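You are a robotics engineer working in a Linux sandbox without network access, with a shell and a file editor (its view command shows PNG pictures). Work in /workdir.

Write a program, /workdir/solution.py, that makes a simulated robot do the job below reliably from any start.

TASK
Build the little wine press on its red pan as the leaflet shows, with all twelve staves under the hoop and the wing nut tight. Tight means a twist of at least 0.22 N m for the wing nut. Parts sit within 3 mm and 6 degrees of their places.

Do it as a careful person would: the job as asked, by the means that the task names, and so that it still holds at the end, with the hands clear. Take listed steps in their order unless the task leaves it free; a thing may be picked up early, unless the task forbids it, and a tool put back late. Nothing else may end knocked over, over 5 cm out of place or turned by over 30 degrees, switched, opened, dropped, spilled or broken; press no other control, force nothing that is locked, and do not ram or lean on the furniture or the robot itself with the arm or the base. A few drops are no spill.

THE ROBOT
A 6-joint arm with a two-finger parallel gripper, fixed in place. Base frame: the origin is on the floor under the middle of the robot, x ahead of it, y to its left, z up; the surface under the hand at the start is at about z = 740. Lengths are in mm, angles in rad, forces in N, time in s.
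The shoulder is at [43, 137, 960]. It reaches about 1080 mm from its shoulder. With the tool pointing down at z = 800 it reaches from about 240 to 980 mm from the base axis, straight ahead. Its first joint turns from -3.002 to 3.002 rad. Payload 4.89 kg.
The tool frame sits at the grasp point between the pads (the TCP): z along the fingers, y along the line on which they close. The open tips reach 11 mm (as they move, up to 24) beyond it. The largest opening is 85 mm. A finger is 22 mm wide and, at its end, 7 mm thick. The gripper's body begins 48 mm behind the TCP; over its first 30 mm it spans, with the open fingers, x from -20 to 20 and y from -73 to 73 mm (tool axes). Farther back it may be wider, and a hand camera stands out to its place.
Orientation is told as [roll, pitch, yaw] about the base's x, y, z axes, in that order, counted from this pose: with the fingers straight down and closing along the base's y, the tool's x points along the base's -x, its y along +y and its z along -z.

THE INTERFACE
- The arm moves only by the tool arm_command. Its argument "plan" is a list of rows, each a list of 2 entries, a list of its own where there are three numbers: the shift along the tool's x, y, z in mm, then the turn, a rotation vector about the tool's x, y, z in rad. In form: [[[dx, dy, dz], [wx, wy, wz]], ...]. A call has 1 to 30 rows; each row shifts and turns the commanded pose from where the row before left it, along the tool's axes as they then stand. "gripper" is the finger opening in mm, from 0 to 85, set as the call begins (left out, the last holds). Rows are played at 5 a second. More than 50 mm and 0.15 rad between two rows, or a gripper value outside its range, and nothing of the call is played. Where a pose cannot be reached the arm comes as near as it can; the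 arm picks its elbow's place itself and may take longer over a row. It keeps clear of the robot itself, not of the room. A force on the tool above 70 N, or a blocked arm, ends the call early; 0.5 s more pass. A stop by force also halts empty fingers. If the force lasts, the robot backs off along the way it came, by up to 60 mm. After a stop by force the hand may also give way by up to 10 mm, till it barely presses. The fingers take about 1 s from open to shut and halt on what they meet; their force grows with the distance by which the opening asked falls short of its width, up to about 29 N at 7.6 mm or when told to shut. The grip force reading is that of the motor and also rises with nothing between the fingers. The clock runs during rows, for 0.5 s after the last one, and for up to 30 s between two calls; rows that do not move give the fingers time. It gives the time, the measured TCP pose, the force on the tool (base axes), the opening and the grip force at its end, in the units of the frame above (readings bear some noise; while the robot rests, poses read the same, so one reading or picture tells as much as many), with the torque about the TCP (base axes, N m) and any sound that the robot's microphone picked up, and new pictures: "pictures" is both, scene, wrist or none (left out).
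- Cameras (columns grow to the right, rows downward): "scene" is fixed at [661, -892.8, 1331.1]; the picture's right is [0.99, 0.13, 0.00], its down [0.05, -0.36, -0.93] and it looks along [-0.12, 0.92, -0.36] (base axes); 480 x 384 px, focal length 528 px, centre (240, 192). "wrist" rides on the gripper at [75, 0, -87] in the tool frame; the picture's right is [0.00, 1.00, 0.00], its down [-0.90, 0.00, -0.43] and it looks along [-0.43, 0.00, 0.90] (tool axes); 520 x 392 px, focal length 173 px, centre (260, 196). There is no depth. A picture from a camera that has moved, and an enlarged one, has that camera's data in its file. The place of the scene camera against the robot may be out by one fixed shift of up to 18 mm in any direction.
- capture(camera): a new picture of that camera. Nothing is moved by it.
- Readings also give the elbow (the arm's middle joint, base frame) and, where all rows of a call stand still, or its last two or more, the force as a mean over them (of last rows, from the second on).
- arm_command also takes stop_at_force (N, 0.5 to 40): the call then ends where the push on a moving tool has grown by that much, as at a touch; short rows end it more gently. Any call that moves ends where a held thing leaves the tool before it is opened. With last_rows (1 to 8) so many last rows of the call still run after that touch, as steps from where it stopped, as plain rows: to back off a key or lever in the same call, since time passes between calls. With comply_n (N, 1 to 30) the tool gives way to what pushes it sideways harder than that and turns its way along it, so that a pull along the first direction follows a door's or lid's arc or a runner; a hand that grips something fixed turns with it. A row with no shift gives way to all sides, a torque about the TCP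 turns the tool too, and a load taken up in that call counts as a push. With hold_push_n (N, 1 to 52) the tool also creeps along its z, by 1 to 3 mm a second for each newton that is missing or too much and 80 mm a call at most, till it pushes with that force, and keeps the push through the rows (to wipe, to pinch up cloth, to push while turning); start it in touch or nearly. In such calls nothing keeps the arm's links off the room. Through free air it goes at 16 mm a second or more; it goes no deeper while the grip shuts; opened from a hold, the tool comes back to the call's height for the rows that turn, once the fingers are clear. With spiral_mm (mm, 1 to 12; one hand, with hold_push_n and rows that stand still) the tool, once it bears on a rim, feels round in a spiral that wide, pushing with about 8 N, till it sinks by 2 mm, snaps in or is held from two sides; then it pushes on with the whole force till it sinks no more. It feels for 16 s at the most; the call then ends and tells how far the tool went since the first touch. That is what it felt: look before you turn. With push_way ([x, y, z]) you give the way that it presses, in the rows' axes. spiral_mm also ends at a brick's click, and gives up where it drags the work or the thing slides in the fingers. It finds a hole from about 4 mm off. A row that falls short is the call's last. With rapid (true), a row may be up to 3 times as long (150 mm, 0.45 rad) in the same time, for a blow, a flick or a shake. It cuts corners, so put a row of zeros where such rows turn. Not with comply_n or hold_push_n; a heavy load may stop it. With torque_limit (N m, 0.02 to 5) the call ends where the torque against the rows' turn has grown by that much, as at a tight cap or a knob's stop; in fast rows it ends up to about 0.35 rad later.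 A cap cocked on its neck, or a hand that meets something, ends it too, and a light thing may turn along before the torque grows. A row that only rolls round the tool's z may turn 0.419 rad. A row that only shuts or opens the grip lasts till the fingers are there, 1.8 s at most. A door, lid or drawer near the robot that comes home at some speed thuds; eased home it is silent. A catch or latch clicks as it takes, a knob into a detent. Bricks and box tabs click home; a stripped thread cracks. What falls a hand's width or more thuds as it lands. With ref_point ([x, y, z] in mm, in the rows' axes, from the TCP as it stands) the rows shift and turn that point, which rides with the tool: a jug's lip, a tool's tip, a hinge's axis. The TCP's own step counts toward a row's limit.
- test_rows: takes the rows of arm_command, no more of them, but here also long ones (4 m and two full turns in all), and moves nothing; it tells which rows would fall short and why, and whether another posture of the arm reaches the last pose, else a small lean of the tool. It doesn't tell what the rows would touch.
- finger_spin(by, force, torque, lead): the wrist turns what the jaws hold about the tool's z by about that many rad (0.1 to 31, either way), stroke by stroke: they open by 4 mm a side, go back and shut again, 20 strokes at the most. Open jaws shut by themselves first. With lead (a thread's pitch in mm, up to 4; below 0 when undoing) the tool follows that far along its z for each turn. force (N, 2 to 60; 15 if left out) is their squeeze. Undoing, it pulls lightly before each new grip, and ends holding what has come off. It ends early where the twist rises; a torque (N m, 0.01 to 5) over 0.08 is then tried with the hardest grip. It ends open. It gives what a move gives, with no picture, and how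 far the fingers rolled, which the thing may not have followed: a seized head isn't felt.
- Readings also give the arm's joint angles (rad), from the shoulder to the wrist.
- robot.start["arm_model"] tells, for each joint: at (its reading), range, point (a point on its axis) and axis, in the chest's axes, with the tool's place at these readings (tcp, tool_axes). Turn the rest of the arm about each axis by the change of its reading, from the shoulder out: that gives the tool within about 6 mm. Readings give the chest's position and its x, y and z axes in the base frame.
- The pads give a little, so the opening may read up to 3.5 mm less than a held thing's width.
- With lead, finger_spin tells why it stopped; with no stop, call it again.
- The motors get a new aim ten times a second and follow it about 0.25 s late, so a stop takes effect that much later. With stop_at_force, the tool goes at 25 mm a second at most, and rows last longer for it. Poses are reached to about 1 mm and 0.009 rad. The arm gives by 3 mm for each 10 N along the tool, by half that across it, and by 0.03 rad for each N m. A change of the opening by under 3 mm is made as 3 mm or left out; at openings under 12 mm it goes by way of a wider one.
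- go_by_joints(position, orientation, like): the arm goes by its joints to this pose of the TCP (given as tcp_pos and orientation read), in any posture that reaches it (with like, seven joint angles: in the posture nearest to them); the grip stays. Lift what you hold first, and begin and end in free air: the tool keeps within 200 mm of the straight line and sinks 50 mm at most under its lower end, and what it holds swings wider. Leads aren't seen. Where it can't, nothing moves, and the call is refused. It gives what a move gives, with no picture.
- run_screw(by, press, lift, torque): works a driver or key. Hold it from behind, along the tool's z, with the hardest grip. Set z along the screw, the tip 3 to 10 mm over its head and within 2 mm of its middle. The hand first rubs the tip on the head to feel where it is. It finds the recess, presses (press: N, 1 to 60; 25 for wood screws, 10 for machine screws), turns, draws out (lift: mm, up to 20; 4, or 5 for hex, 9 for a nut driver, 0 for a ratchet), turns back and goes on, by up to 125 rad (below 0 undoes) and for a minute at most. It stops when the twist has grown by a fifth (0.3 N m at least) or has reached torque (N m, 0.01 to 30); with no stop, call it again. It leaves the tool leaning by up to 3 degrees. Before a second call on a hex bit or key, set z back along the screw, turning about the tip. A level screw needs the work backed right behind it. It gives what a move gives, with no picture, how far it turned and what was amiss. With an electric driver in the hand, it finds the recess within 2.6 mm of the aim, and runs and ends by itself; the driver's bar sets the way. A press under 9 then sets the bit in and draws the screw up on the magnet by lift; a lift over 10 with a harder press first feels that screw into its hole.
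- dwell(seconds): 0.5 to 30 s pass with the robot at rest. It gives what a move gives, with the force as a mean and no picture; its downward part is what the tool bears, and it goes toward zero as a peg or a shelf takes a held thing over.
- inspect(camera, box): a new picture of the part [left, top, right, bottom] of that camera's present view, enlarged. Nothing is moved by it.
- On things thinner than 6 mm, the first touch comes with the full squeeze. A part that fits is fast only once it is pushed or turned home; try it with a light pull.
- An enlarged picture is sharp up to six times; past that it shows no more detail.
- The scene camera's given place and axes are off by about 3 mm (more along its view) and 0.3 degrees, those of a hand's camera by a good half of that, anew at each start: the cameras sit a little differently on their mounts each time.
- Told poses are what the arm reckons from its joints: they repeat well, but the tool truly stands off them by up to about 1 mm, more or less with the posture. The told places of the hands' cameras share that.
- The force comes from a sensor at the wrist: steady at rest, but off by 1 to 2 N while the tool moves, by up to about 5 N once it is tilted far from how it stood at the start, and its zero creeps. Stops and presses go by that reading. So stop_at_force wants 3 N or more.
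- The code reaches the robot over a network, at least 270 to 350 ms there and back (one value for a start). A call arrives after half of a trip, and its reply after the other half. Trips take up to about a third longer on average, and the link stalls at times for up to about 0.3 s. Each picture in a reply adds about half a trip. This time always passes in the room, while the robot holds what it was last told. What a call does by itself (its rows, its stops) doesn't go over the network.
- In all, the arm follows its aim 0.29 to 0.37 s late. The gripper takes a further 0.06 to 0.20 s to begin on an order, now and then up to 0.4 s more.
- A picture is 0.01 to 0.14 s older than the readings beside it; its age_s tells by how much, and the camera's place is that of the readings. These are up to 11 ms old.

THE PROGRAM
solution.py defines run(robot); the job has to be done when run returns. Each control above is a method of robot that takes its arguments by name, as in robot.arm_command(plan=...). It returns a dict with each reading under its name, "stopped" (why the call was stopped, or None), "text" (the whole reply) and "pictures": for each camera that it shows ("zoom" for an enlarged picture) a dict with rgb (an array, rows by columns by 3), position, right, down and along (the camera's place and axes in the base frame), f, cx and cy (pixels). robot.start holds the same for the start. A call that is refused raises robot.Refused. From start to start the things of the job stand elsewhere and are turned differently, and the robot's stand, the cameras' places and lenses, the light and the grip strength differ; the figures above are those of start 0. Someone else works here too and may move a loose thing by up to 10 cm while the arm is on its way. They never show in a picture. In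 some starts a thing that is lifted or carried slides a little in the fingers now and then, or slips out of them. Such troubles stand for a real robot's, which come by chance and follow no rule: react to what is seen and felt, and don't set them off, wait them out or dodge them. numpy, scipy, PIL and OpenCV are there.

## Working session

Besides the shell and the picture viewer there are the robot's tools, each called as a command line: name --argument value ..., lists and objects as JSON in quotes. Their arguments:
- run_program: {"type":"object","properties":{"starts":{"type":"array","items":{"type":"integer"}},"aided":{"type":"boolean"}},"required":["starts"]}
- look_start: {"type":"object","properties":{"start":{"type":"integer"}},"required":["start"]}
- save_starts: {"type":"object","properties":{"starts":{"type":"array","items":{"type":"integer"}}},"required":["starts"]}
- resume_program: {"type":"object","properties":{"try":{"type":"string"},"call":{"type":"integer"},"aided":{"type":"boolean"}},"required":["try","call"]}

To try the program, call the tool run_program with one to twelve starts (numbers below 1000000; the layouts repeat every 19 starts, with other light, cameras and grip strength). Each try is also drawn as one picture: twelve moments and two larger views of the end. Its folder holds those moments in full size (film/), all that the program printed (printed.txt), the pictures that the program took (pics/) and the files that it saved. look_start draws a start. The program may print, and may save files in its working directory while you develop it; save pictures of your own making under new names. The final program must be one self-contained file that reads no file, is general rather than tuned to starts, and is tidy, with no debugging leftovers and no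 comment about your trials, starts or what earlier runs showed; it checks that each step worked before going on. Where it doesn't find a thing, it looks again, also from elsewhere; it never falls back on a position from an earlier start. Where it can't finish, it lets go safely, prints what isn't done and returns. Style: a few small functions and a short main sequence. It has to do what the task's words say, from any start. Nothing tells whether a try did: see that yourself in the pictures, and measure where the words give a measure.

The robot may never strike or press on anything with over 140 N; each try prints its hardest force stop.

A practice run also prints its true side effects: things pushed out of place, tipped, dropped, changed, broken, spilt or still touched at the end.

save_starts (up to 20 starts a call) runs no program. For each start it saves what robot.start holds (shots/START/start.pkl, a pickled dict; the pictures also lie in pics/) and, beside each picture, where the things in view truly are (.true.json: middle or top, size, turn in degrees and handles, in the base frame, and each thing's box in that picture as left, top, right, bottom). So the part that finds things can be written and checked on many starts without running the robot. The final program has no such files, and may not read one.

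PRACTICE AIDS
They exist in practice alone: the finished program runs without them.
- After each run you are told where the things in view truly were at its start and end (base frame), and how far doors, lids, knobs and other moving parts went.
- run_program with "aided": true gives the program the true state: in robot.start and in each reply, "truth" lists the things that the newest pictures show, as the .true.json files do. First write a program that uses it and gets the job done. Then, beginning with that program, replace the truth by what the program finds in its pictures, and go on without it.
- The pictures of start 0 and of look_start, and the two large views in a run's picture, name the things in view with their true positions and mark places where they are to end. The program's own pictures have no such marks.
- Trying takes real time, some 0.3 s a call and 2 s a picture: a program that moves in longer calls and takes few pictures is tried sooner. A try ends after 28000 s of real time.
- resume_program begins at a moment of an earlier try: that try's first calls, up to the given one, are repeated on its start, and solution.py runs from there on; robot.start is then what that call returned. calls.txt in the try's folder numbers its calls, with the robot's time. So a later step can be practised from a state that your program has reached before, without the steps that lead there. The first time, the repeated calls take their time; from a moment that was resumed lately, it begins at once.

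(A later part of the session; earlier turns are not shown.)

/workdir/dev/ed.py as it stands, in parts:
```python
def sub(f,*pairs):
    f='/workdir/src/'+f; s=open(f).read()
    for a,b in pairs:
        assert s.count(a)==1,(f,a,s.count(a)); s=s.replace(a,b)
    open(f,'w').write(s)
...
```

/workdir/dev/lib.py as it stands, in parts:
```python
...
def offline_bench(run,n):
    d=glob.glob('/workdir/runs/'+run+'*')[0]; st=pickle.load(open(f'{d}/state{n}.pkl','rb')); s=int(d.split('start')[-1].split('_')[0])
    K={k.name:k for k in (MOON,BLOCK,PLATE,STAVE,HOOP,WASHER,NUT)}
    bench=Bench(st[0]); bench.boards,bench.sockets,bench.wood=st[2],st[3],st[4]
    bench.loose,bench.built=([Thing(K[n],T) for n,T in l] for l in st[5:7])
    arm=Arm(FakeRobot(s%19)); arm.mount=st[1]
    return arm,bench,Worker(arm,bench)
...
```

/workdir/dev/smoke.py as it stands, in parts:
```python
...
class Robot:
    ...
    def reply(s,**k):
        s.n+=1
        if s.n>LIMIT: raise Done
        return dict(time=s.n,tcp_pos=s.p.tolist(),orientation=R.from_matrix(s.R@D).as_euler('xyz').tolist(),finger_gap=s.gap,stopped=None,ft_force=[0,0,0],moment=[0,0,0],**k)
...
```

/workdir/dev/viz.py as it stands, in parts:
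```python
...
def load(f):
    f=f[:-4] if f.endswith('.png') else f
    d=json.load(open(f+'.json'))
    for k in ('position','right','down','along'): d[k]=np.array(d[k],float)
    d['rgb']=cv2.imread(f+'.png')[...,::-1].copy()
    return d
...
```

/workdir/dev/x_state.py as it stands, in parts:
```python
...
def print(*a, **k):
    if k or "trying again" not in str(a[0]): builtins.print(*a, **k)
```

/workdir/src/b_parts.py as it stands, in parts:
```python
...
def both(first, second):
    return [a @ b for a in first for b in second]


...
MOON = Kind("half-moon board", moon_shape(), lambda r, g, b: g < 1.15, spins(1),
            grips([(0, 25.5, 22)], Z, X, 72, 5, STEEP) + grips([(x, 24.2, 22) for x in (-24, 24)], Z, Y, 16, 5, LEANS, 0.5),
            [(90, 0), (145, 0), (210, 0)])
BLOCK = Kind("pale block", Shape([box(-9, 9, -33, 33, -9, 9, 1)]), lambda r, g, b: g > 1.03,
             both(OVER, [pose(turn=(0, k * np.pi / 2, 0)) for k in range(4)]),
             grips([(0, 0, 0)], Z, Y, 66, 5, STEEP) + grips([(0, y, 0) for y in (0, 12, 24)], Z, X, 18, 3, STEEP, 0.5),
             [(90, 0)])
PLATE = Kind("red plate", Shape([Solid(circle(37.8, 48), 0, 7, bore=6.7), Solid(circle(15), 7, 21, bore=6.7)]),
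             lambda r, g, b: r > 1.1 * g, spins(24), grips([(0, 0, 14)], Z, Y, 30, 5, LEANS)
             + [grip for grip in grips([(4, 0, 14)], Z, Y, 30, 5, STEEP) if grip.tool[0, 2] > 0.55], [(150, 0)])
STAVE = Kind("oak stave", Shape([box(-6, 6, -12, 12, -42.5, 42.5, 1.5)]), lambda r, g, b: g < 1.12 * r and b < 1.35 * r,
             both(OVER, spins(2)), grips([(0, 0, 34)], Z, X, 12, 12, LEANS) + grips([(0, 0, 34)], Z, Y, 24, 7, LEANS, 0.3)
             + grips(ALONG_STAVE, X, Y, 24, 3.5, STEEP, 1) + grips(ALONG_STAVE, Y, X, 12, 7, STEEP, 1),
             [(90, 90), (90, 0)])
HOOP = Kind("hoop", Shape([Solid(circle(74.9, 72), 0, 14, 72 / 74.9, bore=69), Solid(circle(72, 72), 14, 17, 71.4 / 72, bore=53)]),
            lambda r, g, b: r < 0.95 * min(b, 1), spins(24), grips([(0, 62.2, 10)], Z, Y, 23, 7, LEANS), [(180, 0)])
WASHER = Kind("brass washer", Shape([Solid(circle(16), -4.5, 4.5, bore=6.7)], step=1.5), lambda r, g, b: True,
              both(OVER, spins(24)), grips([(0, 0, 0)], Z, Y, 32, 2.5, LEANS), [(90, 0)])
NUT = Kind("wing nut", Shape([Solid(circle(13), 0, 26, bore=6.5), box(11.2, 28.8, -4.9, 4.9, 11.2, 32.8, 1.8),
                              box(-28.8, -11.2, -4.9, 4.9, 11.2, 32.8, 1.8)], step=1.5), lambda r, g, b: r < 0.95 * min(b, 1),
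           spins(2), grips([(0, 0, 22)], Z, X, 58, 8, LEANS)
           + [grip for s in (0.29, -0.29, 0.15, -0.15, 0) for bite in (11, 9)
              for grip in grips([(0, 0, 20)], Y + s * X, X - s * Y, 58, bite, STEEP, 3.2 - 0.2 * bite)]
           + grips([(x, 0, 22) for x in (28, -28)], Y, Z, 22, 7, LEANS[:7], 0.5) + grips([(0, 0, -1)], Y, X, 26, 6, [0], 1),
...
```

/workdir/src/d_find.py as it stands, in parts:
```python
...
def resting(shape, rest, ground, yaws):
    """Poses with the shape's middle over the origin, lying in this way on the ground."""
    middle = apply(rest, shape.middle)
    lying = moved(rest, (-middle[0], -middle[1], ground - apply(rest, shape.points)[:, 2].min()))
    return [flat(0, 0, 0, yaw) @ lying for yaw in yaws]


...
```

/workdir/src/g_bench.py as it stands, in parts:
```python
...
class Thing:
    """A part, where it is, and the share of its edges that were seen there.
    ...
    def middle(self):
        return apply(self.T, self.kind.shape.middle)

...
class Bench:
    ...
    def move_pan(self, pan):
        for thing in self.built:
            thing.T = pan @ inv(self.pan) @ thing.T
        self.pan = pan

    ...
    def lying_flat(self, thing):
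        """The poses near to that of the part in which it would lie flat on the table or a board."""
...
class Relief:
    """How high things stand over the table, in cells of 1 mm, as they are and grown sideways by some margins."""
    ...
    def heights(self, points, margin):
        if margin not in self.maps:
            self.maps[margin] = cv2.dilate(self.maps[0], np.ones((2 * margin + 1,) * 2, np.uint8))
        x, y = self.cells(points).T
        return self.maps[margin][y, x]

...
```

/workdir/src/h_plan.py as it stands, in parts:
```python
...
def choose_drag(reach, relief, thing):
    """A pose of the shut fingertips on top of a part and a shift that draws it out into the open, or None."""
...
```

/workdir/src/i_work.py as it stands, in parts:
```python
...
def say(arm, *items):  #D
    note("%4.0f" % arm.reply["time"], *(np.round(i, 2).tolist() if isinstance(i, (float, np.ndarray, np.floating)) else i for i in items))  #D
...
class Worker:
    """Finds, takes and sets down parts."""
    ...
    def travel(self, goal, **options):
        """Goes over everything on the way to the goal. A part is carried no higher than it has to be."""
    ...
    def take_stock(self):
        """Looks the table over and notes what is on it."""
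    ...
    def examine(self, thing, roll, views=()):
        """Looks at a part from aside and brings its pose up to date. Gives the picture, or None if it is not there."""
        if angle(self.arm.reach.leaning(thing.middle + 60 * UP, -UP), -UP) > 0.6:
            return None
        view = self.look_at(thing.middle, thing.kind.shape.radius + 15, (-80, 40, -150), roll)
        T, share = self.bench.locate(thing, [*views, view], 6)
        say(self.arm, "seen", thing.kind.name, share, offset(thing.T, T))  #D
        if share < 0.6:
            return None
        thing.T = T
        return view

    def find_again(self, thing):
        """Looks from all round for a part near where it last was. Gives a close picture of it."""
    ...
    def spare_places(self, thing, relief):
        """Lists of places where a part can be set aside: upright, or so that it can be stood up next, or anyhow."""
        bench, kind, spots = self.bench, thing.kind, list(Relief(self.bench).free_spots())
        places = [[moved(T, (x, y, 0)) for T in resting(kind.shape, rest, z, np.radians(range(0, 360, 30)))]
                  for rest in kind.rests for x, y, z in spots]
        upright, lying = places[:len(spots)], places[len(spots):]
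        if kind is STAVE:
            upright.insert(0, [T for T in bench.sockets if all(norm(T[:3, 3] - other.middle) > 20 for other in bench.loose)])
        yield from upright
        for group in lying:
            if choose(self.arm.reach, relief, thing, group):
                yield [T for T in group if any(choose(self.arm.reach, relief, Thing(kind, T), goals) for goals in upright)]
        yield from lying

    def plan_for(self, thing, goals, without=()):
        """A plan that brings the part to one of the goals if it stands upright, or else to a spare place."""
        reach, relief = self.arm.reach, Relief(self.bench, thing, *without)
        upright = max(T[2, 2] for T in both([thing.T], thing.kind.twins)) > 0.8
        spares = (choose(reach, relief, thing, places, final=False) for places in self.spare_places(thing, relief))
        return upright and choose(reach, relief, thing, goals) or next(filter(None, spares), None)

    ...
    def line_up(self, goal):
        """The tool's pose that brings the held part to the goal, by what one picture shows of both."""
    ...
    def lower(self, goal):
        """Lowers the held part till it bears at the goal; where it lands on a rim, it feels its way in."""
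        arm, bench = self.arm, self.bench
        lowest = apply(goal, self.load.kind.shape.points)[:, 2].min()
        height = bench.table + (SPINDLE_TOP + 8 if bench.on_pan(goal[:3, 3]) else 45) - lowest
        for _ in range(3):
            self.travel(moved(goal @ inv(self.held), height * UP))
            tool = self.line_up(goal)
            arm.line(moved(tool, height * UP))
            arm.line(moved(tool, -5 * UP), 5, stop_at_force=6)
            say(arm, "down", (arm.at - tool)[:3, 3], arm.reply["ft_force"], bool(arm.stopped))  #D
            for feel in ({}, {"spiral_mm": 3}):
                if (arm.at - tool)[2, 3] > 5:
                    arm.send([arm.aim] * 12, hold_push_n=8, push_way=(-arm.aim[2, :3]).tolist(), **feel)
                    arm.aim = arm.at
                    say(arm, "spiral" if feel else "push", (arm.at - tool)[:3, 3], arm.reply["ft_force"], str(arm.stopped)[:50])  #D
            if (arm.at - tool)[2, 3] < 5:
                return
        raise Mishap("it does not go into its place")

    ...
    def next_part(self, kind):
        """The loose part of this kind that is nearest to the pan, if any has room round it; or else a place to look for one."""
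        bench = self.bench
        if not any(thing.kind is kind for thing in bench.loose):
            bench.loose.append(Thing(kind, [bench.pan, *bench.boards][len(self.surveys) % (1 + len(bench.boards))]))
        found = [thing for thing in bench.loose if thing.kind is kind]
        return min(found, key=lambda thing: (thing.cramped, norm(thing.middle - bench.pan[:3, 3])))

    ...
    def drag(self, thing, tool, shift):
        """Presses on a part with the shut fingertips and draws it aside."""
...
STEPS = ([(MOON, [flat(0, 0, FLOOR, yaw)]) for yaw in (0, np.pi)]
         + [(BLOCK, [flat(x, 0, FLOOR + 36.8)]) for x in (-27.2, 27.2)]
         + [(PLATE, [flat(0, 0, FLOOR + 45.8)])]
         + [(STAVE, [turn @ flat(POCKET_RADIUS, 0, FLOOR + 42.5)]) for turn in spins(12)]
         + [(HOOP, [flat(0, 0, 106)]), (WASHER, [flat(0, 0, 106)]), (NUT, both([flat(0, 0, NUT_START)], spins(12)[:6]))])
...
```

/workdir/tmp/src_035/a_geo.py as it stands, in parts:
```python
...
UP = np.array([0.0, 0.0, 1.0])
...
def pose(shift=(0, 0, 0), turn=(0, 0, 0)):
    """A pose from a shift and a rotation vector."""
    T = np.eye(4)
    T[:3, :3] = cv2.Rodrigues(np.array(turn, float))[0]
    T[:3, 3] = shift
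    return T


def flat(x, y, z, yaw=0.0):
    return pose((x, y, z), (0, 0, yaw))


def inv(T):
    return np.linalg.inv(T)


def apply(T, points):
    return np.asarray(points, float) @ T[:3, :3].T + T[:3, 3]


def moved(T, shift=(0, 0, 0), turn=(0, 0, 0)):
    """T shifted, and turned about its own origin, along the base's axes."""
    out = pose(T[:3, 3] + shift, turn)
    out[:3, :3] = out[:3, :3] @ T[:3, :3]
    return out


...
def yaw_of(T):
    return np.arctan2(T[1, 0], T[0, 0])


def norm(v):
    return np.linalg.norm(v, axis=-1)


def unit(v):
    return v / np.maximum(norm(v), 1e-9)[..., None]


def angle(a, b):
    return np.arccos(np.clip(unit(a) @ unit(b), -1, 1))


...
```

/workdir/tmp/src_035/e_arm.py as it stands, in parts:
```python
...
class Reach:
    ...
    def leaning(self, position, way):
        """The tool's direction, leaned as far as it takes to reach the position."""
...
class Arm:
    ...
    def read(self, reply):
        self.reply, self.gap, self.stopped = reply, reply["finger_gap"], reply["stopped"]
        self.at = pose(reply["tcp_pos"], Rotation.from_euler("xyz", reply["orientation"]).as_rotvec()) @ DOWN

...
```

```bash
cd /workdir; grep -h MISHAP runs/03[1-6]_*/log.txt | cut -c6- | sort | uniq -c | sort -rn | cut -c1-160; cat dev/x_drop.py
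```

```text
    122 MISHAP the fingers find no room round it
     89 MISHAP it does not come away in the fingers
     81 MISHAP dropped on purpose
     64 MISHAP none was found
     33 MISHAP it is not near where it was
     19 MISHAP the part slipped out of the fingers
     18 MISHAP it does not go into its place
     12 MISHAP it is no longer there
     11 MISHAP the arm did not get there (None)
      3 MISHAP its place has moved

# practice only: lets parts fall on the way, to exercise the recovery
_rng = np.random.default_rng()
_plain = Worker.travel
_dropped = set()
def _travel(self, goal, **options):
    n = len(self.bench.built)
    if not self.load or n in _dropped or n not in DROPS:
        return _plain(self, goal, **options)
    _dropped.add(n)
    arm, follow = self.arm, self.arm.follow
    def cut(poses, **o):
        arm.follow = follow
        k = int(_rng.uniform(0.0, 1.0) * len(poses))
        if k: follow(poses[:k])
        where = apply(arm.at @ self.held, self.load.kind.shape.middle)
        say(arm, "DROP", self.load.kind.name, k, len(poses), where, "in pan", apply(inv(self.bench.pan), where))
        follow([moved(arm.aim, 8 * UP, np.r_[_rng.normal(size=2) * 0.13, 0])])
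        follow([moved(arm.aim, 4 * UP)] * 2, gripper=min(85.0, arm.gap + 8))
        arm.jaws(0)
        raise Mishap("dropped on purpose")
    arm.follow = cut
    return _plain(self, goal, **options)
Worker.travel = _travel
_stock = Worker.take_stock
def _take_stock(self):
    global _rng
    _stock(self)
    if len(self.surveys) == 1: _rng = np.random.default_rng(int(abs(self.bench.pan[0, 3]) * 1000))
Worker.take_stock = _take_stock
DROPS = {0, 1, 2, 3, 4, 5, 9, 13, 16, 17, 18, 19}
```

```bash
cd /workdir; sed -n 8,52p runs/036_start142/log.txt | cut -c1-150; python3 - <<'E'
import json,glob
for f in sorted(glob.glob('/workdir/shots/*/pics/*scene*.true.json'))[:19]:
    d=json.load(open(f))
    L=d if isinstance(d,list) else d.get('things',d)
    for t in L:
        if 'block' in str(t.get('name')): print(f.split('/')[3],{k:v for k,v in t.items() if k!='box'})
E
```

```text
half-moon board [0.8, 0.76, 0.21]
red plate [0.8, 0.05]
wing nut [0.85, 0.3]
brass washer [0.87, 0.41]
pale block [0.88, 0.79, 0.27]
 110 seen half-moon board 0.83 [0.3, 0.4, 0.6, 0.4, -0.2, -0.0]
 110 plan True 0.74 width 72 tilts [10, 10]
 113 last 0.92 [0.3, 0.1, 0.2, 0.3, 0.2, -0.1]
 118 grip 72.0 [-0.3, -0.4, -0.7, -0.1, -0.1, 0.1]
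 126 held 0.84 0.84 gap 72.0 [-0.3, -0.6, 2.3, 0.2, 0.1, -0.0]
 126 guide 0.87 [0.1, 0.1, 0.2, -0.0, 0.0, 0.0]
 134 down [0.76, 0.58, -2.4] [0.4, -0.3, 2.0] True
 138 lies 0.78 [-0.4, 0.8, -0.7, -0.0, -0.0, -0.2]
 138 == step 1
 144 seen half-moon board 0.86 [0.3, -0.3, 1.2, 0.4, -0.2, 0.1]
 144 plan True 0.7 width 72 tilts [9, 10]
 146 last 0.87 [-0.1, -0.2, -0.3, -0.5, 0.4, 0.0]
 152 grip 72.0 [-0.3, 0.1, -0.5, -0.2, -0.1, -0.1]
 159 held 0.81 0.84 gap 72.0 [0.1, -0.4, 0.8, 0.1, -0.0, 0.0]
 159 guide 0.89 [-0.1, -0.0, 0.3, -0.0, 0.0, 0.0]
 167 down [-0.78, -0.63, -0.98] [0.2, -1.2, 1.4] True
 171 lies 0.85 [-0.5, 1.0, -0.6, 0.1, -0.1, -0.0]
 171 == step 2
 175 seen pale block 0.73 [0.3, 0.0, 2.0, 0.1, -0.8, 0.1]
 175 plan True 0.46 width 66 tilts [10, 10]
 179 last 0.89 [-0.3, -0.2, 0.0, 0.0, 0.0, -0.1]
 184 grip 66.1 [-0.2, -0.5, -0.7, -0.1, -0.0, 0.3]
 193 held 0.76 0.85 gap 66.1 [0.0, -0.0, -0.3, 0.0, 0.0, -0.0]
 193 guide 0.91 [-0.5, 0.0, 0.5, -0.0, -0.0, 0.0]
 200 down [0.48, -0.6, 3.79] [1.2, 0.5, 2.0] True
 204 lies 0.89 [-0.7, -0.6, -0.1, -0.0, -0.0, 0.4]
 204 == step 3
 214 seen pale block 0.92 [-0.0, 0.5, 0.8, 0.3, 2.4, 0.1]
 214 plan True 0.48 width 66 tilts [10, 10]
 217 last 0.9 [-0.2, -0.2, 0.0, 0.0, 0.0, -0.0]
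 223 grip 66.1 [-0.3, -0.1, -0.5, -0.0, 0.2, 0.1]
 235 held 0.81 0.87 gap 66.1 [0.3, -0.1, -1.6, 0.0, -0.0, 0.0]
 235 guide 0.87 [-0.3, -0.2, 0.3, -0.0, -0.0, -0.0]
 241 down [0.22, 0.42, 1.43] [-0.1, -0.3, 0.6] True
 245 lies 0.92 [0.4, -0.4, 0.1, -0.0, -0.0, 0.2]
 245 == step 4
 250 seen red plate 0.9 [-0.8, 0.4, 0.4, 0.3, -0.1, -0.5]
 250 plan True 0.05 width 30 tilts [0, 0]
 254 last 0.91 [-0.1, -0.0, -0.1, 0.0, -0.0, -0.4]
 260 grip 29.5 [0.1, 0.2, -0.3, 0.0, 0.1, -0.1]
0 {'name': 'pale block', 'centre': [202.0, 599.0, 759.0], 'size': [18.0, 66.0, 18.0], 'yaw': -171.0, 'tilt': 0, 'foot_top_z': [750.0, 768.0]}
1 {'name': 'pale block', 'centre': [624.0, -190.0, 759.0], 'size': [18.0, 66.0, 18.0], 'yaw': -19.0, 'tilt': 0, 'foot_top_z': [750.0, 768.0]}
10 {'name': 'pale block', 'centre': [594.0, 131.0, 759.0], 'size': [18.0, 66.0, 18.0], 'yaw': -44.0, 'tilt': 0, 'foot_top_z': [750.0, 768.0]}
11 {'name': 'pale block', 'centre': [600.0, -237.0, 759.0], 'size': [18.0, 66.0, 18.0], 'yaw': -73.0, 'tilt': 0, 'foot_top_z': [750.0, 768.0]}
12 {'name': 'pale block', 'centre': [794.0, 77.0, 759.0], 'size': [18.0, 66.0, 18.0], 'yaw': -54.0, 'tilt': 0, 'foot_top_z': [750.0, 768.0]}
13 {'name': 'pale block', 'centre': [770.0, 124.0, 758.0], 'size': [18.0, 66.0, 18.0], 'yaw': -117.0, 'tilt': 16, 'foot_top_z': [740.0, 776.0]}
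14 {'name': 'pale block', 'centre': [336.0, 508.0, 759.0], 'size': [18.0, 66.0, 18.0], 'yaw': -28.0, 'tilt': 0, 'foot_top_z': [750.0, 768.0]}
15 {'name': 'pale block', 'centre': [879.0, 386.0, 749.0], 'size': [18.0, 66.0, 18.0], 'yaw': 72.0, 'tilt': 90, 'foot_top_z': [740.0, 758.0]}
16 {'name': 'pale block', 'centre': [139.0, 720.0, 759.0], 'size': [18.0, 66.0, 18.0], 'yaw': 71.0, 'tilt': 0, 'foot_top_z': [750.0, 768.0]}
17 {'name': 'pale block', 'centre': [98.0, 789.0, 749.0], 'size': [18.0, 66.0, 18.0], 'yaw': -35.0, 'tilt': 0, 'foot_top_z': [740.0, 758.0]}
18 {'name': 'pale block', 'centre': [598.0, -175.0, 759.0], 'size': [18.0, 66.0, 18.0], 'yaw': 155.0, 'tilt': 0, 'foot_top_z': [750.0, 768.0]}
2 {'name': 'pale block', 'centre': [558.0, 142.0, 759.0], 'size': [18.0, 66.0, 18.0], 'yaw': -6.0, 'tilt': 0, 'foot_top_z': [750.0, 768.0]}
3 {'name': 'pale block', 'centre': [364.0, 904.0, 755.0], 'size': [18.0, 66.0, 18.0], 'yaw': 24.0, 'tilt': 21, 'foot_top_z': [740.0, 771.0]}
39 {'name': 'pale block', 'centre': [624.0, -190.0, 759.0], 'size': [18.0, 66.0, 18.0], 'yaw': -19.0, 'tilt': 0, 'foot_top_z': [750.0, 768.0]}
4 {'name': 'pale block', 'centre': [609.0, -124.0, 755.0], 'size': [18.0, 66.0, 18.0], 'yaw': 133.0, 'tilt': 10, 'foot_top_z': [740.0, 769.0]}
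5 {'name': 'pale block', 'centre': [148.0, 583.0, 759.0], 'size': [18.0, 66.0, 18.0], 'yaw': 8.0, 'tilt': 0, 'foot_top_z': [750.0, 768.0]}
6 {'name': 'pale block', 'centre': [604.0, 283.0, 749.0], 'size': [18.0, 66.0, 18.0], 'yaw': -72.0, 'tilt': 0, 'foot_top_z': [740.0, 758.0]}
7 {'name': 'pale block', 'centre': [220.0, 708.0, 759.0], 'size': [18.0, 66.0, 18.0], 'yaw': -114.0, 'tilt': 0, 'foot_top_z': [750.0, 768.0]}
76 {'name': 'pale block', 'centre': [202.0, 599.0, 759.0], 'size': [18.0, 66.0, 18.0], 'yaw': -171.0, 'tilt': 0, 'foot_top_z': [750.0, 768.0]}
```

View /workdir/runs/036_start142/film.png

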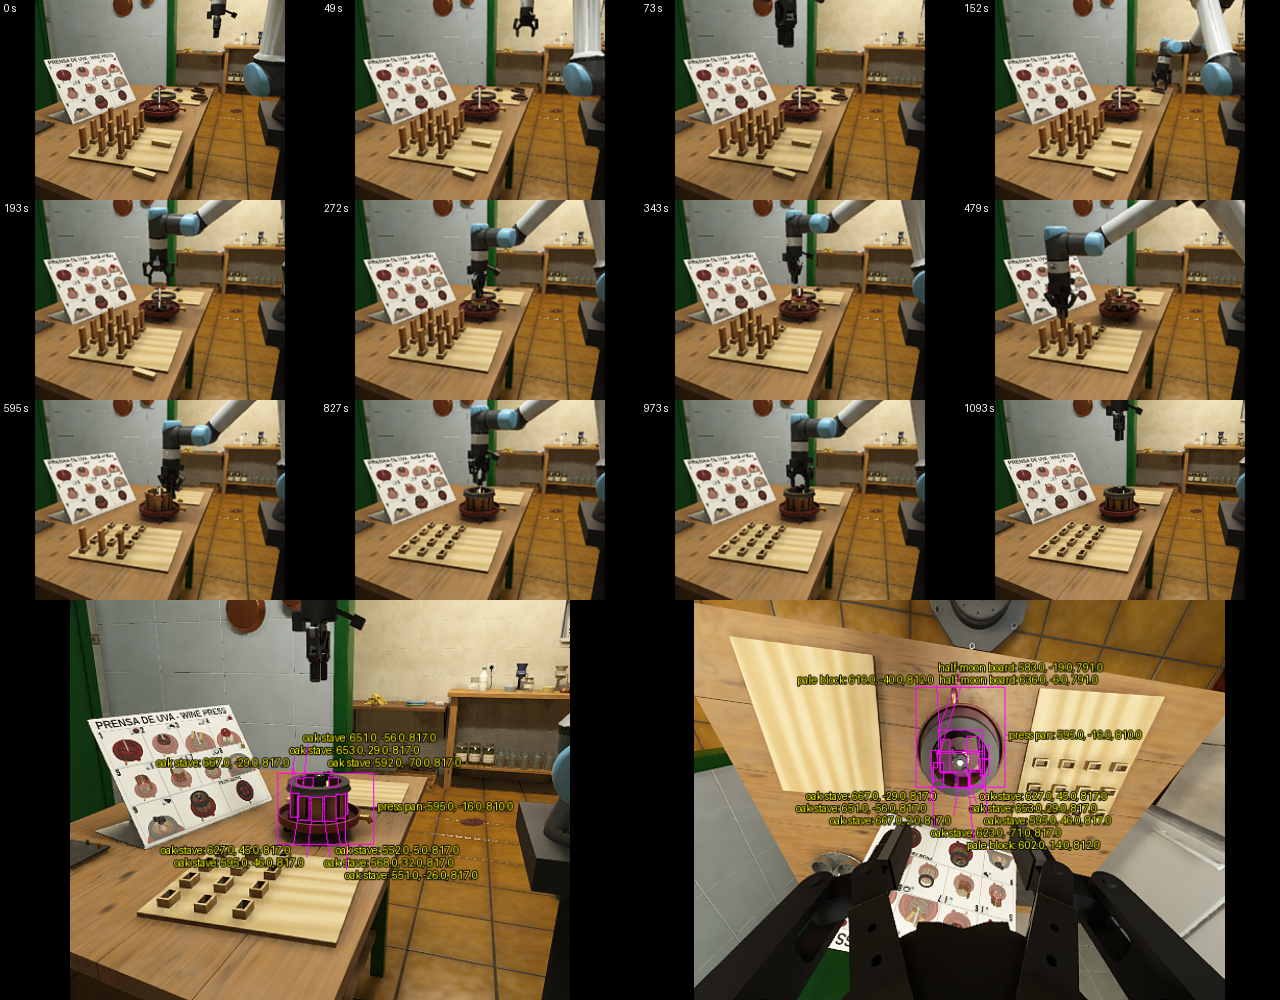

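```bash
cd /workdir; nproc; cp -r src tmp/src_036; cat dev/ed.py; cat dev/lib.py | head -60; cat dev/both.sh; cat dev/t_grip.py; cat dev/smoke.py
```

```text
2
def sub(f,*pairs):
    f='/workdir/src/'+f; s=open(f).read()
    for a,b in pairs:
        assert s.count(a)==1,(f,a,s.count(a)); s=s.replace(a,b)
    open(f,'w').write(s)
def between(f,a,b):
    s=open('/workdir/src/'+f).read(); i=s.index(a); return s[i:s.index(b,i)]
import sys,glob,pickle,json,time;sys.path.insert(0,'/workdir/dev')
import viz;from mont import mont
for _f in sorted(glob.glob('/workdir/src/*.py')): exec(compile(open(_f).read(),_f,'exec'))
note=print
def overlay(shape,T,v,bl=(),im=None,col=(0,255,0)):
    if im is None: im=cv2.resize(np.uint8(np.clip(v.image[...,::-1]*1.2,0,255)),None,fx=2,fy=2,interpolation=cv2.INTER_CUBIC)
    sh=visible_edges(shape,T,v,bl)
    for p in v.project(apply(T,shape.seen_from(apply(inv(T),v.camera[:3,3]),sh)[0]))[0]: cv2.circle(im,tuple(np.int32((p*2+0.5)*8)),10,col,-1,cv2.LINE_AA,3)
    return im
def truth(s):
    return json.load(open(f'/workdir/shots/{s%19}/pics/000_scene.true.json'))['things']
def true_pan(s):
    t=truth(s)[0];y=np.radians(t['yaw']);return flat(t['centre'][0]-15*np.sin(y),t['centre'][1]+15*np.cos(y),740,y)
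class FakeRobot:
    def __init__(s,n): s.start=pickle.load(open(f'/workdir/shots/{n}/start.pkl','rb'))
_CAM=None
def pic_view(f,mount=np.eye(4),gap=85):
    "view from a saved picture; the hand's pose comes from the start picture's camera seat"
    import os
    p=viz.load(f); v=View(p,np.eye(4))
    R=np.array([[0,1,0],[-0.9032,0,-0.4292],[-0.4292,0,0.9032]]).T
    C=np.eye(4);C[:3,:3]=Rotation.from_matrix(R).as_matrix();C[:3,3]=(75,0,-86.2)
    return View(p,mount,(hand_shape(gap),v.told@inv(C)))
def survey_data(d):
    "pan, views of a survey run"
    import os
    fs=sorted(glob.glob(d+'/pics/*zoom.png'))
    pan,mount=pickle.load(open(d+'/pan.pkl','rb'))
    cal=[pic_view(f) for f in fs[-18:-12]]
    pan,sh=fit(PAN,pan,cal,spread=UPRIGHT+SEAT,reach=8,trials=60); mount=inv(cal[0].told)@cal[0].camera
    vs=[pic_view(f,mount) for f in fs[-12:]]; wide=vs.pop(6)
    return pan,vs,wide
def ortho(vs,low,high,z=750,res=1.0):
    x,y=np.arange(low[0],high[0],res),np.arange(low[1],high[1],res)
    P=np.dstack([*np.meshgrid(x,y),np.full((len(y),len(x)),z)]); out=np.zeros(P.shape,np.float32); best=np.full(P.shape[:2],1e9)
    for v in vs:
        px=v.project(P)[0]; d=norm(P[...,:2]-v.camera[:2,3]); ok=v.covers(px)&(v.colours(px,v.open)>.5)&(d<best)
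        out[ok]=v.colours(px)[ok]; best[ok]=d[ok]
    return np.ascontiguousarray(np.uint8(np.clip(out[...,::-1],0,255)))
def pics_by_time(d):
    "robot time -> file, for the enlarged pictures of a run"
    ts=[float(l.split()[1]) for l in open(d+'/calls.txt') if 'inspect' in l]
    fs=sorted(glob.glob(d+'/pics/*zoom.png'),key=lambda f:int(f.split('/')[-1].split('_')[0]))
    return dict(zip(ts[len(ts)-len(fs):],fs)) if len(fs)<=len(ts) else None
def pic_at(d,t):
    m=pics_by_time(d); return m[min(m,key=lambda k:abs(k-t))]
def offline_bench(run,n):
    d=glob.glob('/workdir/runs/'+run+'*')[0]; st=pickle.load(open(f'{d}/state{n}.pkl','rb')); s=int(d.split('start')[-1].split('_')[0])
    K={k.name:k for k in (MOON,BLOCK,PLATE,STAVE,HOOP,WASHER,NUT)}
    bench=Bench(st[0]); bench.boards,bench.sockets,bench.wood=st[2],st[3],st[4]
    bench.loose,bench.built=([Thing(K[n],T) for n,T in l] for l in st[5:7])
    arm=Arm(FakeRobot(s%19)); arm.mount=st[1]
    return arm,bench,Worker(arm,bench)
def run_views(run,ts,arm,gap=85):
    d=glob.glob('/workdir/runs/'+run+'*')[0]; return [pic_view(pic_at(d,t),arm.mount,gap) for t in ts]
def survey_views(run,arm,first=0,n=9):
    d=glob.glob('/workdir/runs/'+run+'*')[0]; m=pics_by_time(d); fs=[m[k] for k in sorted(m) if k>first]
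    return [pic_view(f,arm.mount) for f in [f for f in fs if abs(viz.load(f)['f']-arm.f*520/300)<25][:n]]
def drop_cases(run):
    "for each drop of a run: (tag, arm, bench, worker, thing, wide views, first survey)"
#!/bin/sh
cd /workdir; export OMP_NUM_THREADS=1 OPENBLAS_NUM_THREADS=1
python3 dev/$1 1 035_start126 035_start128 035_start129 > tmp/c1.txt 2>&1 &
python3 dev/$1 2 035_start127 035_start130 035_start131 > tmp/c2.txt 2>&1; wait; paste -d'|' tmp/c1.txt tmp/c2.txt
exec(open('/workdir/dev/lib.py').read())
import os
found=pickle.load(open('tmp/found035.pkl','rb')); out=[]
for run in sys.argv[2:]:
  for tag,arm,b,w,th,vs in drop_cases(run):
    if os.environ.get('ONLY') and not any(tag.endswith(x) or x==th.kind.name.split()[-1] for x in os.environ['ONLY'].split()): continue
    if tag[-7:] in ('130_251','131_352'): continue
    th.T=found[tag][0]; th.T=b.locate(th,vs[:8],3)[0]; goals=both([b.pan],STEPS[len(b.built)][1]); t0=time.time(); steps=[]
    where='r%d z%d t%d'%(norm((th.middle-b.pan[:3,3])[:2]),th.middle[2]-b.table,np.degrees(angle(th.T[:3,2],UP)))
    for _ in range(4):
        p=w.plan_for(th,goals)
        if not p: steps.append('NONE'); break
        steps.append('w%d:%d>%d'%(p.grip.width,*(np.degrees(angle(T[:3,2],-UP)) for T in (p.tool,p.goal@p.grip.tool))))
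        if p.final: break
        th.T=getattr(p,'after',p.goal)
    if len(steps)>2 or 'NONE' in steps or os.environ.get('ONLY'): print(tag[9:],th.kind.name.split()[-1],where,*steps,'%.0fs'%(time.time()-t0),flush=True)
"replays the pictures of a run against solution.py with an ideal arm; usage: smoke.py [max calls]"
import sys,glob,pickle,os,runpy,numpy as np; sys.path.insert(0,'/workdir/dev'); import viz
from scipy.spatial.transform import Rotation as R
os.makedirs('/workdir/tmp/smoke',exist_ok=True); os.chdir('/workdir/tmp/smoke'); [os.remove(f) for f in glob.glob('*')]
D=np.diag([-1.,1,-1]); LIMIT=int(sys.argv[1]) if len(sys.argv)>1 else 70
class Done(BaseException): pass
class Robot:
    class Refused(Exception): pass
    def __init__(s):
        s.start=pickle.load(open('/workdir/shots/3/start.pkl','rb')); s.n=0; s.gap=85.
        s.p=np.array(s.start['tcp_pos'],float); s.R=R.from_euler('xyz',s.start['orientation']).as_matrix()@D
        s.fs=sorted(glob.glob('/workdir/runs/031_start117/pics/*zoom.png'),key=lambda f:int(f.split('/')[-1].split('_')[0]))
    def reply(s,**k):
        s.n+=1
        if s.n>LIMIT: raise Done
        return dict(time=s.n,tcp_pos=s.p.tolist(),orientation=R.from_matrix(s.R@D).as_euler('xyz').tolist(),finger_gap=s.gap,stopped=None,ft_force=[0,0,0],moment=[0,0,0],**k)
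    def arm_command(s,plan,gripper=None,**k):
        assert 1<=len(plan)<=30
        for d,w in plan: s.p=s.p+s.R@d; s.R=s.R@R.from_rotvec(w).as_matrix()
        if gripper is not None: s.gap=gripper or s.gap-10
        return s.reply()
    def inspect(s,camera,box): return s.reply(pictures={'zoom':viz.load(s.fs.pop(0))})
try: runpy.run_path('/workdir/solution.py')['run'](Robot())
except Done: pass
print('smoke ok'); os.system('tail -n 8 log.txt 2>/dev/null | cut -c1-120')
```

```bash
cd /workdir; cat > dev/t_layouts.py <<'E'
exec(open('/workdir/dev/lib.py').read())
import os
runs={}
for d in sorted(glob.glob('/workdir/runs/03[1-6]_start*'))+sorted(glob.glob('/workdir/runs/0[23][0-9]_start*')):
    n=os.path.basename(d)
    try: s=int(n.split('start')[-1])
    except: continue
    if os.path.exists(d+'/state1.pkl') and s%19 not in runs: runs[s%19]=n
print(len(runs))
for k in sorted(runs):
    arm,b,w=offline_bench(runs[k],1)
    F=pose(b.pan[:3,3]); u=unit(b.boards[1][:3,3]-b.boards[0][:3,3]); yaw=np.arctan2(u[1],u[0])
    F=flat(*b.pan[:3,3],yaw)
    rel=lambda p:apply(inv(F),p)[:2].round().astype(int).tolist()
    print(k,runs[k],'pan',b.pan[:2,3].round(),'yaw %d'%np.degrees(yaw),'boards',[rel(T[:3,3])+[round(np.degrees(yaw_of(inv(F)@T)))] for T in b.boards],'arm',rel(np.zeros(3)))
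    print('     ',[(t.kind.name.split()[-1][:3],*rel(t.middle),round(np.degrees(np.arccos(min(1,max(T[2,2] for T in both([t.T],t.kind.twins))))))) for t in b.loose if t.kind is not STAVE])
pickle.dump(runs,open('/workdir/tmp/layout_runs.pkl','wb'))
E
python3 dev/t_layouts.py 2>&1 | sed "s/'//g"
```

```text
19
0 034_start114 pan [501. 445.] yaw -45 boards [[-318, -46, 87], [286, -46, 95]] arm [-33, -669]
      [(hoo, 227, 9, 0), (boa, 419, -162, 1), (pla, 407, 99, 0), (nut, 370, -85, 0), (was, 374, -20, 4), (blo, -320, -105, 0), (blo, -304, -162, 2)]
1 031_start115 pan [ 379. -553.] yaw -131 boards [[-312, 29, 84], [303, 29, -86]] arm [-159, -651]
      [(hoo, 250, 43, 0), (boa, 375, -78, 0), (pla, 401, 156, 1), (nut, 415, -2, 92), (was, 392, 56, 5), (blo, -278, -113, 1), (blo, -434, -60, 5)]
2 031_start116 pan [ 613. -149.] yaw -89 boards [[-324, 7, 88], [271, 7, 92]] arm [-154, -612]
      [(hoo, 207, 53, 0), (boa, 376, -157, 13), (pla, 368, 164, 1), (nut, 425, -48, 90), (was, 392, 48, 4), (blo, -436, -61, 2), (blo, -292, -52, 2)]
3 031_start117 pan [535. 473.] yaw -44 boards [[-320, 12, 90], [268, 12, 91]] arm [-44, -712]
      [(hoo, 212, 70, 0), (boa, 365, -127, 0), (pla, 407, 133, 14), (nut, 348, -34, 1), (was, 361, 13, 1), (blo, -475, 14, 2), (blo, -425, 184, 19)]
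4 031_start118 pan [ 266. -460.] yaw -132 boards [[-318, 0, 91], [286, 0, -92]] arm [-158, -508]
      [(hoo, 234, 62, 0), (boa, 416, -122, 0), (pla, 414, 120, 0), (nut, 154, -81, 90), (was, 377, 16, 4), (blo, -410, -118, 2), (blo, -479, 25, 9)]
5 031_start119 pan [555. 378.] yaw -43 boards [[-301, 7, 87], [297, 7, 88]] arm [-148, -655]
      [(hoo, 240, 94, 0), (boa, 429, -166, 16), (pla, 389, 113, 1), (nut, 381, 15, 90), (was, 430, -71, 2), (blo, -438, -127, 3), (blo, -308, -97, 1)]
6 031_start120 pan [ 640. -184.] yaw -89 boards [[-310, -13, 87], [310, -13, -93]] arm [-193, -637]
      [(hoo, 258, 49, 0), (boa, 409, -174, 1), (pla, 412, 108, 0), (nut, 433, -54, 89), (was, 154, -158, 21), (blo, -278, -173, 1), (blo, -467, -29, 2)]
7 031_start121 pan [504. 453.] yaw -43 boards [[-317, 41, 89], [288, 41, 89]] arm [-54, -675]
      [(hoo, 235, 102, 0), (boa, 415, -121, 1), (pla, 429, 192, 15), (nut, 432, 4, 104), (was, 362, 78, 2), (blo, -271, -44, 1), (blo, -382, -10, 2)]
8 031_start122 pan [472. 458.] yaw -44 boards [[-292, 16, 90], [313, 16, 90]] arm [-16, -658]
      [(hoo, 259, 98, 0), (boa, 391, -121, 0), (pla, 455, 108, 14), (nut, 419, -37, 88), (was, 232, -23, 1), (blo, -346, -134, 2), (blo, -391, -105, 1)]
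9 034_start123 pan [610. -12.] yaw -89 boards [[-296, 4, 94], [325, 4, 91]] arm [-19, -610]
      [(hoo, 269, 62, 0), (boa, 50, -9, 180), (pla, 455, 144, 1), (nut, 416, 7, 93), (was, 213, -51, 1), (blo, -452, -104, 4), (blo, -289, -102, 1)]
10 036_start143 pan [ 706. -157.] yaw -89 boards [[-285, 18, 90], [315, 18, 90]] arm [-158, -706]
      [(hoo, 260, 79, 0), (boa, 380, -94, 1), (pla, 462, 167, 12), (nut, 410, -29, 90), (was, 393, 77, 3), (blo, -289, -112, 0), (blo, -446, 112, 10)]
11 034_start125 pan [ 481. -496.] yaw -133 boards [[-302, -42, 90], [325, -42, -88]] arm [-26, -690]
      [(hoo, 259, 76, 0), (boa, 410, -175, 0), (pla, 462, 116, 15), (nut, 423, -70, 87), (was, 201, -48, 3), (blo, -407, -146, 2), (blo, -269, -93, 4)]
12 035_start126 pan [ 612. -209.] yaw -133 boards [[-288, -25, 87], [310, -25, -94]] arm [271, -587]
      [(hoo, 259, 37, 0), (boa, 446, -187, 10), (pla, 405, 78, 0), (nut, 387, -76, 1), (was, 436, -1, 2), (blo, -279, -153, 0), (blo, -333, -66, 1)]
13 035_start127 pan [ 635. -291.] yaw -134 boards [[-286, -36, 87], [309, -36, -91]] arm [236, -658]
      [(hoo, 270, 39, 0), (boa, 419, -196, 1), (pla, 430, 127, 14), (nut, 388, -85, 1), (was, 225, -85, 1), (blo, -392, -194, 14), (blo, -254, -173, 4)]
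14 035_start128 pan [565. 336.] yaw -44 boards [[-302, 38, 89], [306, 38, 92]] arm [-165, -636]
      [(hoo, 258, 145, 0), (boa, 438, -95, 0), (pla, 447, 156, 14), (nut, 388, -6, 1), (was, 416, 61, 5), (blo, -421, -74, 3), (blo, -285, -40, 3)]
15 035_start129 pan [677. -78.] yaw -91 boards [[-307, 38, 92], [300, 38, 95]] arm [-60, -679]
      [(hoo, 242, 45, 0), (boa, 376, -70, 1), (pla, 409, 178, 0), (nut, 384, -1, 0), (was, 437, 50, 20), (blo, -476, -26, 9), (blo, -469, 187, 1)]
16 035_start130 pan [524. 496.] yaw -42 boards [[-297, -38, 86], [320, -38, 86]] arm [-50, -720]
      [(hoo, 258, 41, 0), (boa, 376, -157, 1), (pla, 444, 50, 0), (nut, 431, -107, 89), (was, 411, -26, 3), (blo, -436, -94, 4), (blo, -450, 15, 4)]
17 035_start131 pan [402. 457.] yaw -46 boards [[-287, -40, 91], [321, -40, 95]] arm [53, -606]
      [(hoo, 244, 44, 0), (boa, 403, -176, 0), (pla, 415, 94, 1), (nut, 458, -86, 91), (was, 392, -24, 6), (blo, -450, 10, 3), (blo, -238, -171, 0)]
18 036_start132 pan [ 338. -497.] yaw -135 boards [[-292, 34, 92], [323, 34, -88]] arm [-110, -591]
      [(hoo, 266, 92, 0), (boa, 406, -118, 1), (pla, 443, 187, 1), (nut, 416, 9, 89), (was, 412, 58, 4), (blo, -411, -45, 2), (blo, -284, -23, 1)]
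```

```bash
cd /workdir; cat > dev/t_new.py <<'E'
"planner only, on layouts mixed from the known ones"
exec(open('/workdir/dev/lib.py').read())
runs=pickle.load(open('/workdir/tmp/layout_runs.pkl','rb')); runs[9]='036_start142'
def frame(b):
    u=unit(b.boards[1][:3,3]-b.boards[0][:3,3]); return flat(*b.pan[:3,3],np.arctan2(u[1],u[0]))
def make(seed):
    rng=np.random.default_rng(seed); i,j=rng.choice(19,2,replace=False)
    arm,A,_=offline_bench(runs[i],1); _,b,w=offline_bench(runs[j],1); w.arm=arm
    M=frame(A)@flat(*rng.uniform(-25,25,2),0,rng.uniform(-.05,.05))@inv(frame(b)); M[2,3]=0
    for t in b.loose+b.built: t.T=M@t.T
    b.boards=[M@T for T in b.boards]; b.sockets=[M@T for T in b.sockets]; b.pan=M@b.pan
    b.move_pan(b.pan@flat(0,0,0,rng.uniform(-3,3)))
    for t in b.loose:
        if t.kind is STAVE: continue
        R=Relief(b,t)
        for _ in range(20):
            far=100 if rng.random()<.3 else 25
            T=pose(t.middle+np.r_[rng.uniform(-1,1,2)*far*.75,0],(0,0,rng.uniform(-3.2,3.2)))@pose(-t.middle)@t.T
            T=next(b.lying_flat(Thing(t.kind,T)),T); P=apply(T,t.kind.shape.points); h=R.heights(P,3)
            if np.ptp(h)<1 and h.max()<b.table+11: t.T=moved(T,(h.max()-P[:,2].min())*UP); break
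    return (i,j),arm,b,w
if __name__=='__main__':
  for seed in range(int(sys.argv[1]),int(sys.argv[2])):
    ij,arm,b,w=make(seed); t0=time.time(); out=[]
    for kind,places in STEPS[1:]:
        goals=both([b.pan],places); th=w.next_part(kind); steps=[]
        for _ in range(7):
            if angle(arm.reach.leaning(th.middle+60*UP,-UP),-UP)>0.6: steps.append('FAR%d'%norm(th.middle[:2])); break
            p=w.plan_for(th,goals)
            if not p:
                others=sorted(b.loose,key=lambda o:norm(o.middle-th.middle))
                c=next((c for c in range(2,5) if w.plan_for(th,goals,others[:c])),None)
                if c:
                    q=w.plan_for(others[c-1],[]); steps.append('aside-'+others[c-1].kind.name.split()[-1]+('' if q else 'NONE'))
                    if not q: break
                    others[c-1].T=q.goal; continue
                d=choose_drag(arm.reach,Relief(b,th),th); steps.append('drag' if d else 'NONE%d'%norm(th.middle[:2]))
                if not d: break
                th.T=moved(th.T,d[1]); continue
            steps.append('w%d:%d>%d'%(p.grip.width,*(np.degrees(angle(T[:3,2],-UP)) for T in (p.tool,p.goal@p.grip.tool))))
            if p.final: break
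            th.T=p.goal
        else: steps.append('ENDLESS')
        if len(steps)>1+(kind is NUT) or steps[-1][0]!='w': out.append(kind.name.split()[-1]+' '+' '.join(steps))
        b.loose.remove(th); th.T=goals[0]; b.built.append(th)
    print(seed,*map(int,ij),'%.0fs'%(time.time()-t0),'; '.join(out),flush=True)
E
export OMP_NUM_THREADS=1 OPENBLAS_NUM_THREADS=1
(timeout 560 python3 dev/t_new.py 0 100 > tmp/c1.txt 2>&1 & timeout 560 python3 dev/t_new.py 100 200 > tmp/c2.txt 2>&1; wait); cat tmp/c1.txt tmp/c2.txt | awk 'NF>4' | cut -c1-200; cat tmp/c1.txt tmp/c2.txt | wc -l
```

```text
12 11 4 10s nut w26:15>15 w58:30>60 w58:0>0
24 6 18 9s nut w22:0>0 w58:30>60 w58:0>0
26 15 9 8s nut w22:16>15 w58:30>60 w58:0>0
32 15 3 2s block w66:0>0 w66:9>9
33 8 15 2s block w66:0>0 w66:9>9
34 0 1 8s nut w22:15>15 w58:30>60 w58:0>0
35 1 6 9s nut w22:15>15 w58:30>60 w58:0>0
36 3 6 8s nut w22:16>15 w58:30>60 w58:0>0
40 13 10 7s block aside-stave w66:29>29
41 11 18 2s plate FAR1097
42 1 14 2s plate FAR1083
45 16 10 2s plate FAR1097
50 14 18 9s nut w22:16>15 w58:30>60 w58:0>0
71 4 17 9s nut w22:0>0 w58:30>60 w58:4>4
74 16 3 8s block aside-stave w18:23>22 w66:9>10
75 4 11 9s nut w22:0>0 w58:30>60 w58:4>4
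80 13 16 44s block aside-stave aside-stave aside-stave aside-stave aside-stave aside-stave aside-stave ENDLESS
85 12 0 5s block aside-block w66:9>10
102 7 3 2s block w66:0>0 w66:9>10
104 15 12 11s block aside-stave w18:9>9 w66:9>9
117 16 2 11s nut w22:0>0 w58:30>60 w58:0>0
120 16 5 9s nut w22:16>15 w58:30>60 w58:0>0
138 11 10 2s plate FAR1087
143 16 7 11s nut w22:16>15 w58:30>60 w58:0>0
153 12 17 3s block w18:5>4 w66:9>9
160 10 1 10s nut w22:0>0 w58:30>60 w58:0>0
164 1 10 2s plate FAR1049
165 10 8 10s nut w22:10>10 w58:30>60 w58:36>35
167 13 2 13s nut w22:15>15 w58:30>60 w58:0>0
168 5 6 9s nut w22:0>0 w58:30>60 w58:0>0
178 14 10 9s nut w22:16>15 w58:30>60 w58:0>0
185 5 4 10s nut w22:0>0 w58:30>60 w58:0>0
188 7 1 9s nut w22:15>15 w58:30>60 w58:0>0
198 7 15 6s block aside-stave w66:16>16
200
```

```bash
cd /workdir; cat > tmp/far.py <<'E'
import sys; sys.argv=['x']; __name__='m'
exec(open('/workdir/dev/t_new.py').read())
for seed in (41,42,45,138,164):
    ij,arm,b,w=make(seed)
    th=w.next_part(PLATE); goals=both([b.pan],STEPS[4][1]); p=w.plan_for(th,goals); R=arm.reach
    print(seed,'from shoulder %d'%norm((th.middle-R.shoulder)[:2]),'lean %.2f %.2f'%tuple(angle(R.leaning(th.middle+h*UP,-UP),-UP) for h in(60,150)),p and (p.final,p.grip.width,[round(np.degrees(angle(T[:3,2],-UP))) for T in (p.tool,p.goal@p.grip.tool)]))
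ij,arm,b,w=make(41); R=arm.reach
for kind,step in((MOON,1),(BLOCK,2),(PLATE,4),(HOOP,17),(WASHER,18),(NUT,19)):
    th=w.next_part(kind); u=unit((th.middle-R.shoulder)*[1,1,0]); row=[]
    for r in range(900,1121,20):
        c=0
        for yaw in (0,.8,1.6,2.4):
            T=resting(kind.shape,kind.rests[0],b.table,[yaw])[0]; t=Thing(kind,moved(T,(R.shoulder+u*r)*[1,1,0]))
            b.loose=[]; c+=bool(w.plan_for(t,both([b.pan],STEPS[step][1])))
        row.append('%d:%d'%(r,c))
        if not c: break
    ij,arm,b,w=make(41)
    print(kind.name,*row)
print([(r,round(angle(R.leaning((R.shoulder+u*r)*[1,1,0]+810*UP,-UP),-UP),2)) for r in range(900,1121,20)])
for k in range(19):
    arm,b,w=offline_bench(runs[k],1); print(k,max((round(norm((t.middle-arm.reach.shoulder)[:2])),t.kind.name.split()[-1]) for t in b.loose),end=' ')
E
timeout 570 python3 tmp/far.py
```

```text
41 from shoulder 1076 lean 0.80 0.80 None
42 from shoulder 1075 lean 0.80 0.80 None
45 from shoulder 1040 lean 0.63 0.66 (True, 30, [37, 37])
138 from shoulder 1071 lean 0.80 0.80 None
164 from shoulder 1044 lean 0.66 0.68 (True, 30, [37, 37])
half-moon board 900:4 920:4 940:4 960:4 980:4 1000:4 1020:4 1040:3 1060:1 1080:0
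pale block 900:1 920:4 940:4 960:4 980:4 1000:4 1020:4 1040:4 1060:2 1080:1 1100:0
red plate 900:0
hoop 900:4 920:4 940:4 960:4 980:4 1000:4 1020:4 1040:4 1060:0
brass washer 900:0
wing nut 900:4 920:4 940:4 960:4 980:4 1000:3 1020:3 1040:2 1060:2 1080:0
[(900, np.float64(0.0)), (920, np.float64(0.04)), (940, np.float64(0.12)), (960, np.float64(0.2)), (980, np.float64(0.29)), (1000, np.float64(0.39)), (1020, np.float64(0.5)), (1040, np.float64(0.63)), (1060, np.float64(0.8)), (1080, np.float64(0.8)), (1100, np.float64(0.8)), (1120, np.float64(0.8))]
0 (828, 'plate') 1 (970, 'plate') 2 (886, 'plate') 3 (954, 'block') 4 (846, 'plate') 5 (879, 'plate') 6 (914, 'plate') 7 (936, 'plate') 8 (864, 'stave') 9 (840, 'plate') 10 (1022, 'plate') 11 (928, 'plate') 12 (890, 'stave') 13 (910, 'stave') 14 (941, 'plate') 15 (926, 'plate') 16 (862, 'stave') 17 (806, 'stave') 18 (947, 'plate') 
```

```bash
cd /workdir; cat > tmp/e.py <<'E'
exec(open('/workdir/dev/ed.py').read())
sub('i_work.py',
("-UP), -UP) > 0.6:\n            return None","-UP), -UP) > 0.78:\n            return None"),
("""            upright.insert(0, [T for T in bench.sockets if all(norm(T[:3, 3] - other.middle) > 20 for other in bench.loose)])
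""","""            taken = [(other.middle, 150 if other.cramped and other is not thing else 20) for other in bench.loose]
            upright.insert(0, [T for T in bench.sockets if all(norm(T[:3, 3] - middle) > room for middle, room in taken)])
"""),
("""where it lands on a rim, it feels its way in.\"\"\"""","""where it lands on a rim, it feels its way in.

        The picture tells least of where the part is along the line of sight, so the last tries are set off that way.
        \"\"\""""),
("""        for _ in range(3):
            self.travel(moved(goal @ inv(self.held), height * UP))
            tool = self.line_up(goal)
""","""        for nudge in (0, 0, 3.5, -3.5):
            self.travel(moved(goal @ inv(self.held), height * UP))
            tool = moved(self.line_up(goal), nudge * unit(np.cross(arm.at[:3, 1], UP)))
"""))
E
python3 tmp/e.py; sed -i 's/^            if not p:$/            th.cramped=not p\n            if not p:/' dev/t_new.py; python3 dev/t_new.py 80 81;  python3 dev/t_new.py 45 46
cat > dev/x_drag.py <<'E'

# practice only: drags a few parts before they are taken
STEPS[:] = STEPS[:3]
_next = Worker.next_part
_done = set()
def _install(self, kind, places, _plain=Worker.install):
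    if not _done:
        _done.add(1)
        self.take_stock()
        for k in (BLOCK, WASHER, NUT, PLATE):
            thing = self.next_part(k)
            self.examine(thing, 0.0)
            way = choose_drag(self.arm.reach, Relief(self.bench, thing), thing)
            say(self.arm, "DRAG", k.name, thing.middle, bool(way))
            if way:
                self.drag(thing, *way)
                want = thing.middle
                say(self.arm, "after", str(self.arm.stopped), self.arm.reply["ft_force"])
                self.examine(thing, 0.0) or self.find_again(thing)
                say(self.arm, "DRAGGED", thing.middle - want)
    return _plain(self, kind, places)
Worker.install = _install
Worker.tighten = lambda self: None
E
dev/build.sh dev/x_state.py dev/x_drag.py; python3 dev/smoke.py | tail -3
```

```text
80 13 16 22s block aside-stave aside-stave aside-stave w66:9>9
45 16 10 2s plate FAR1097
1552 solution.py
  67 seen brass washer 0.0 [0.5, 1.8, 0.7, 0.0, -0.0, 0.0]
Stopped: it is not near where it was. Not done: half-moon board, half-moon board, pale block, tightening the wing nut.
smoke ok
```

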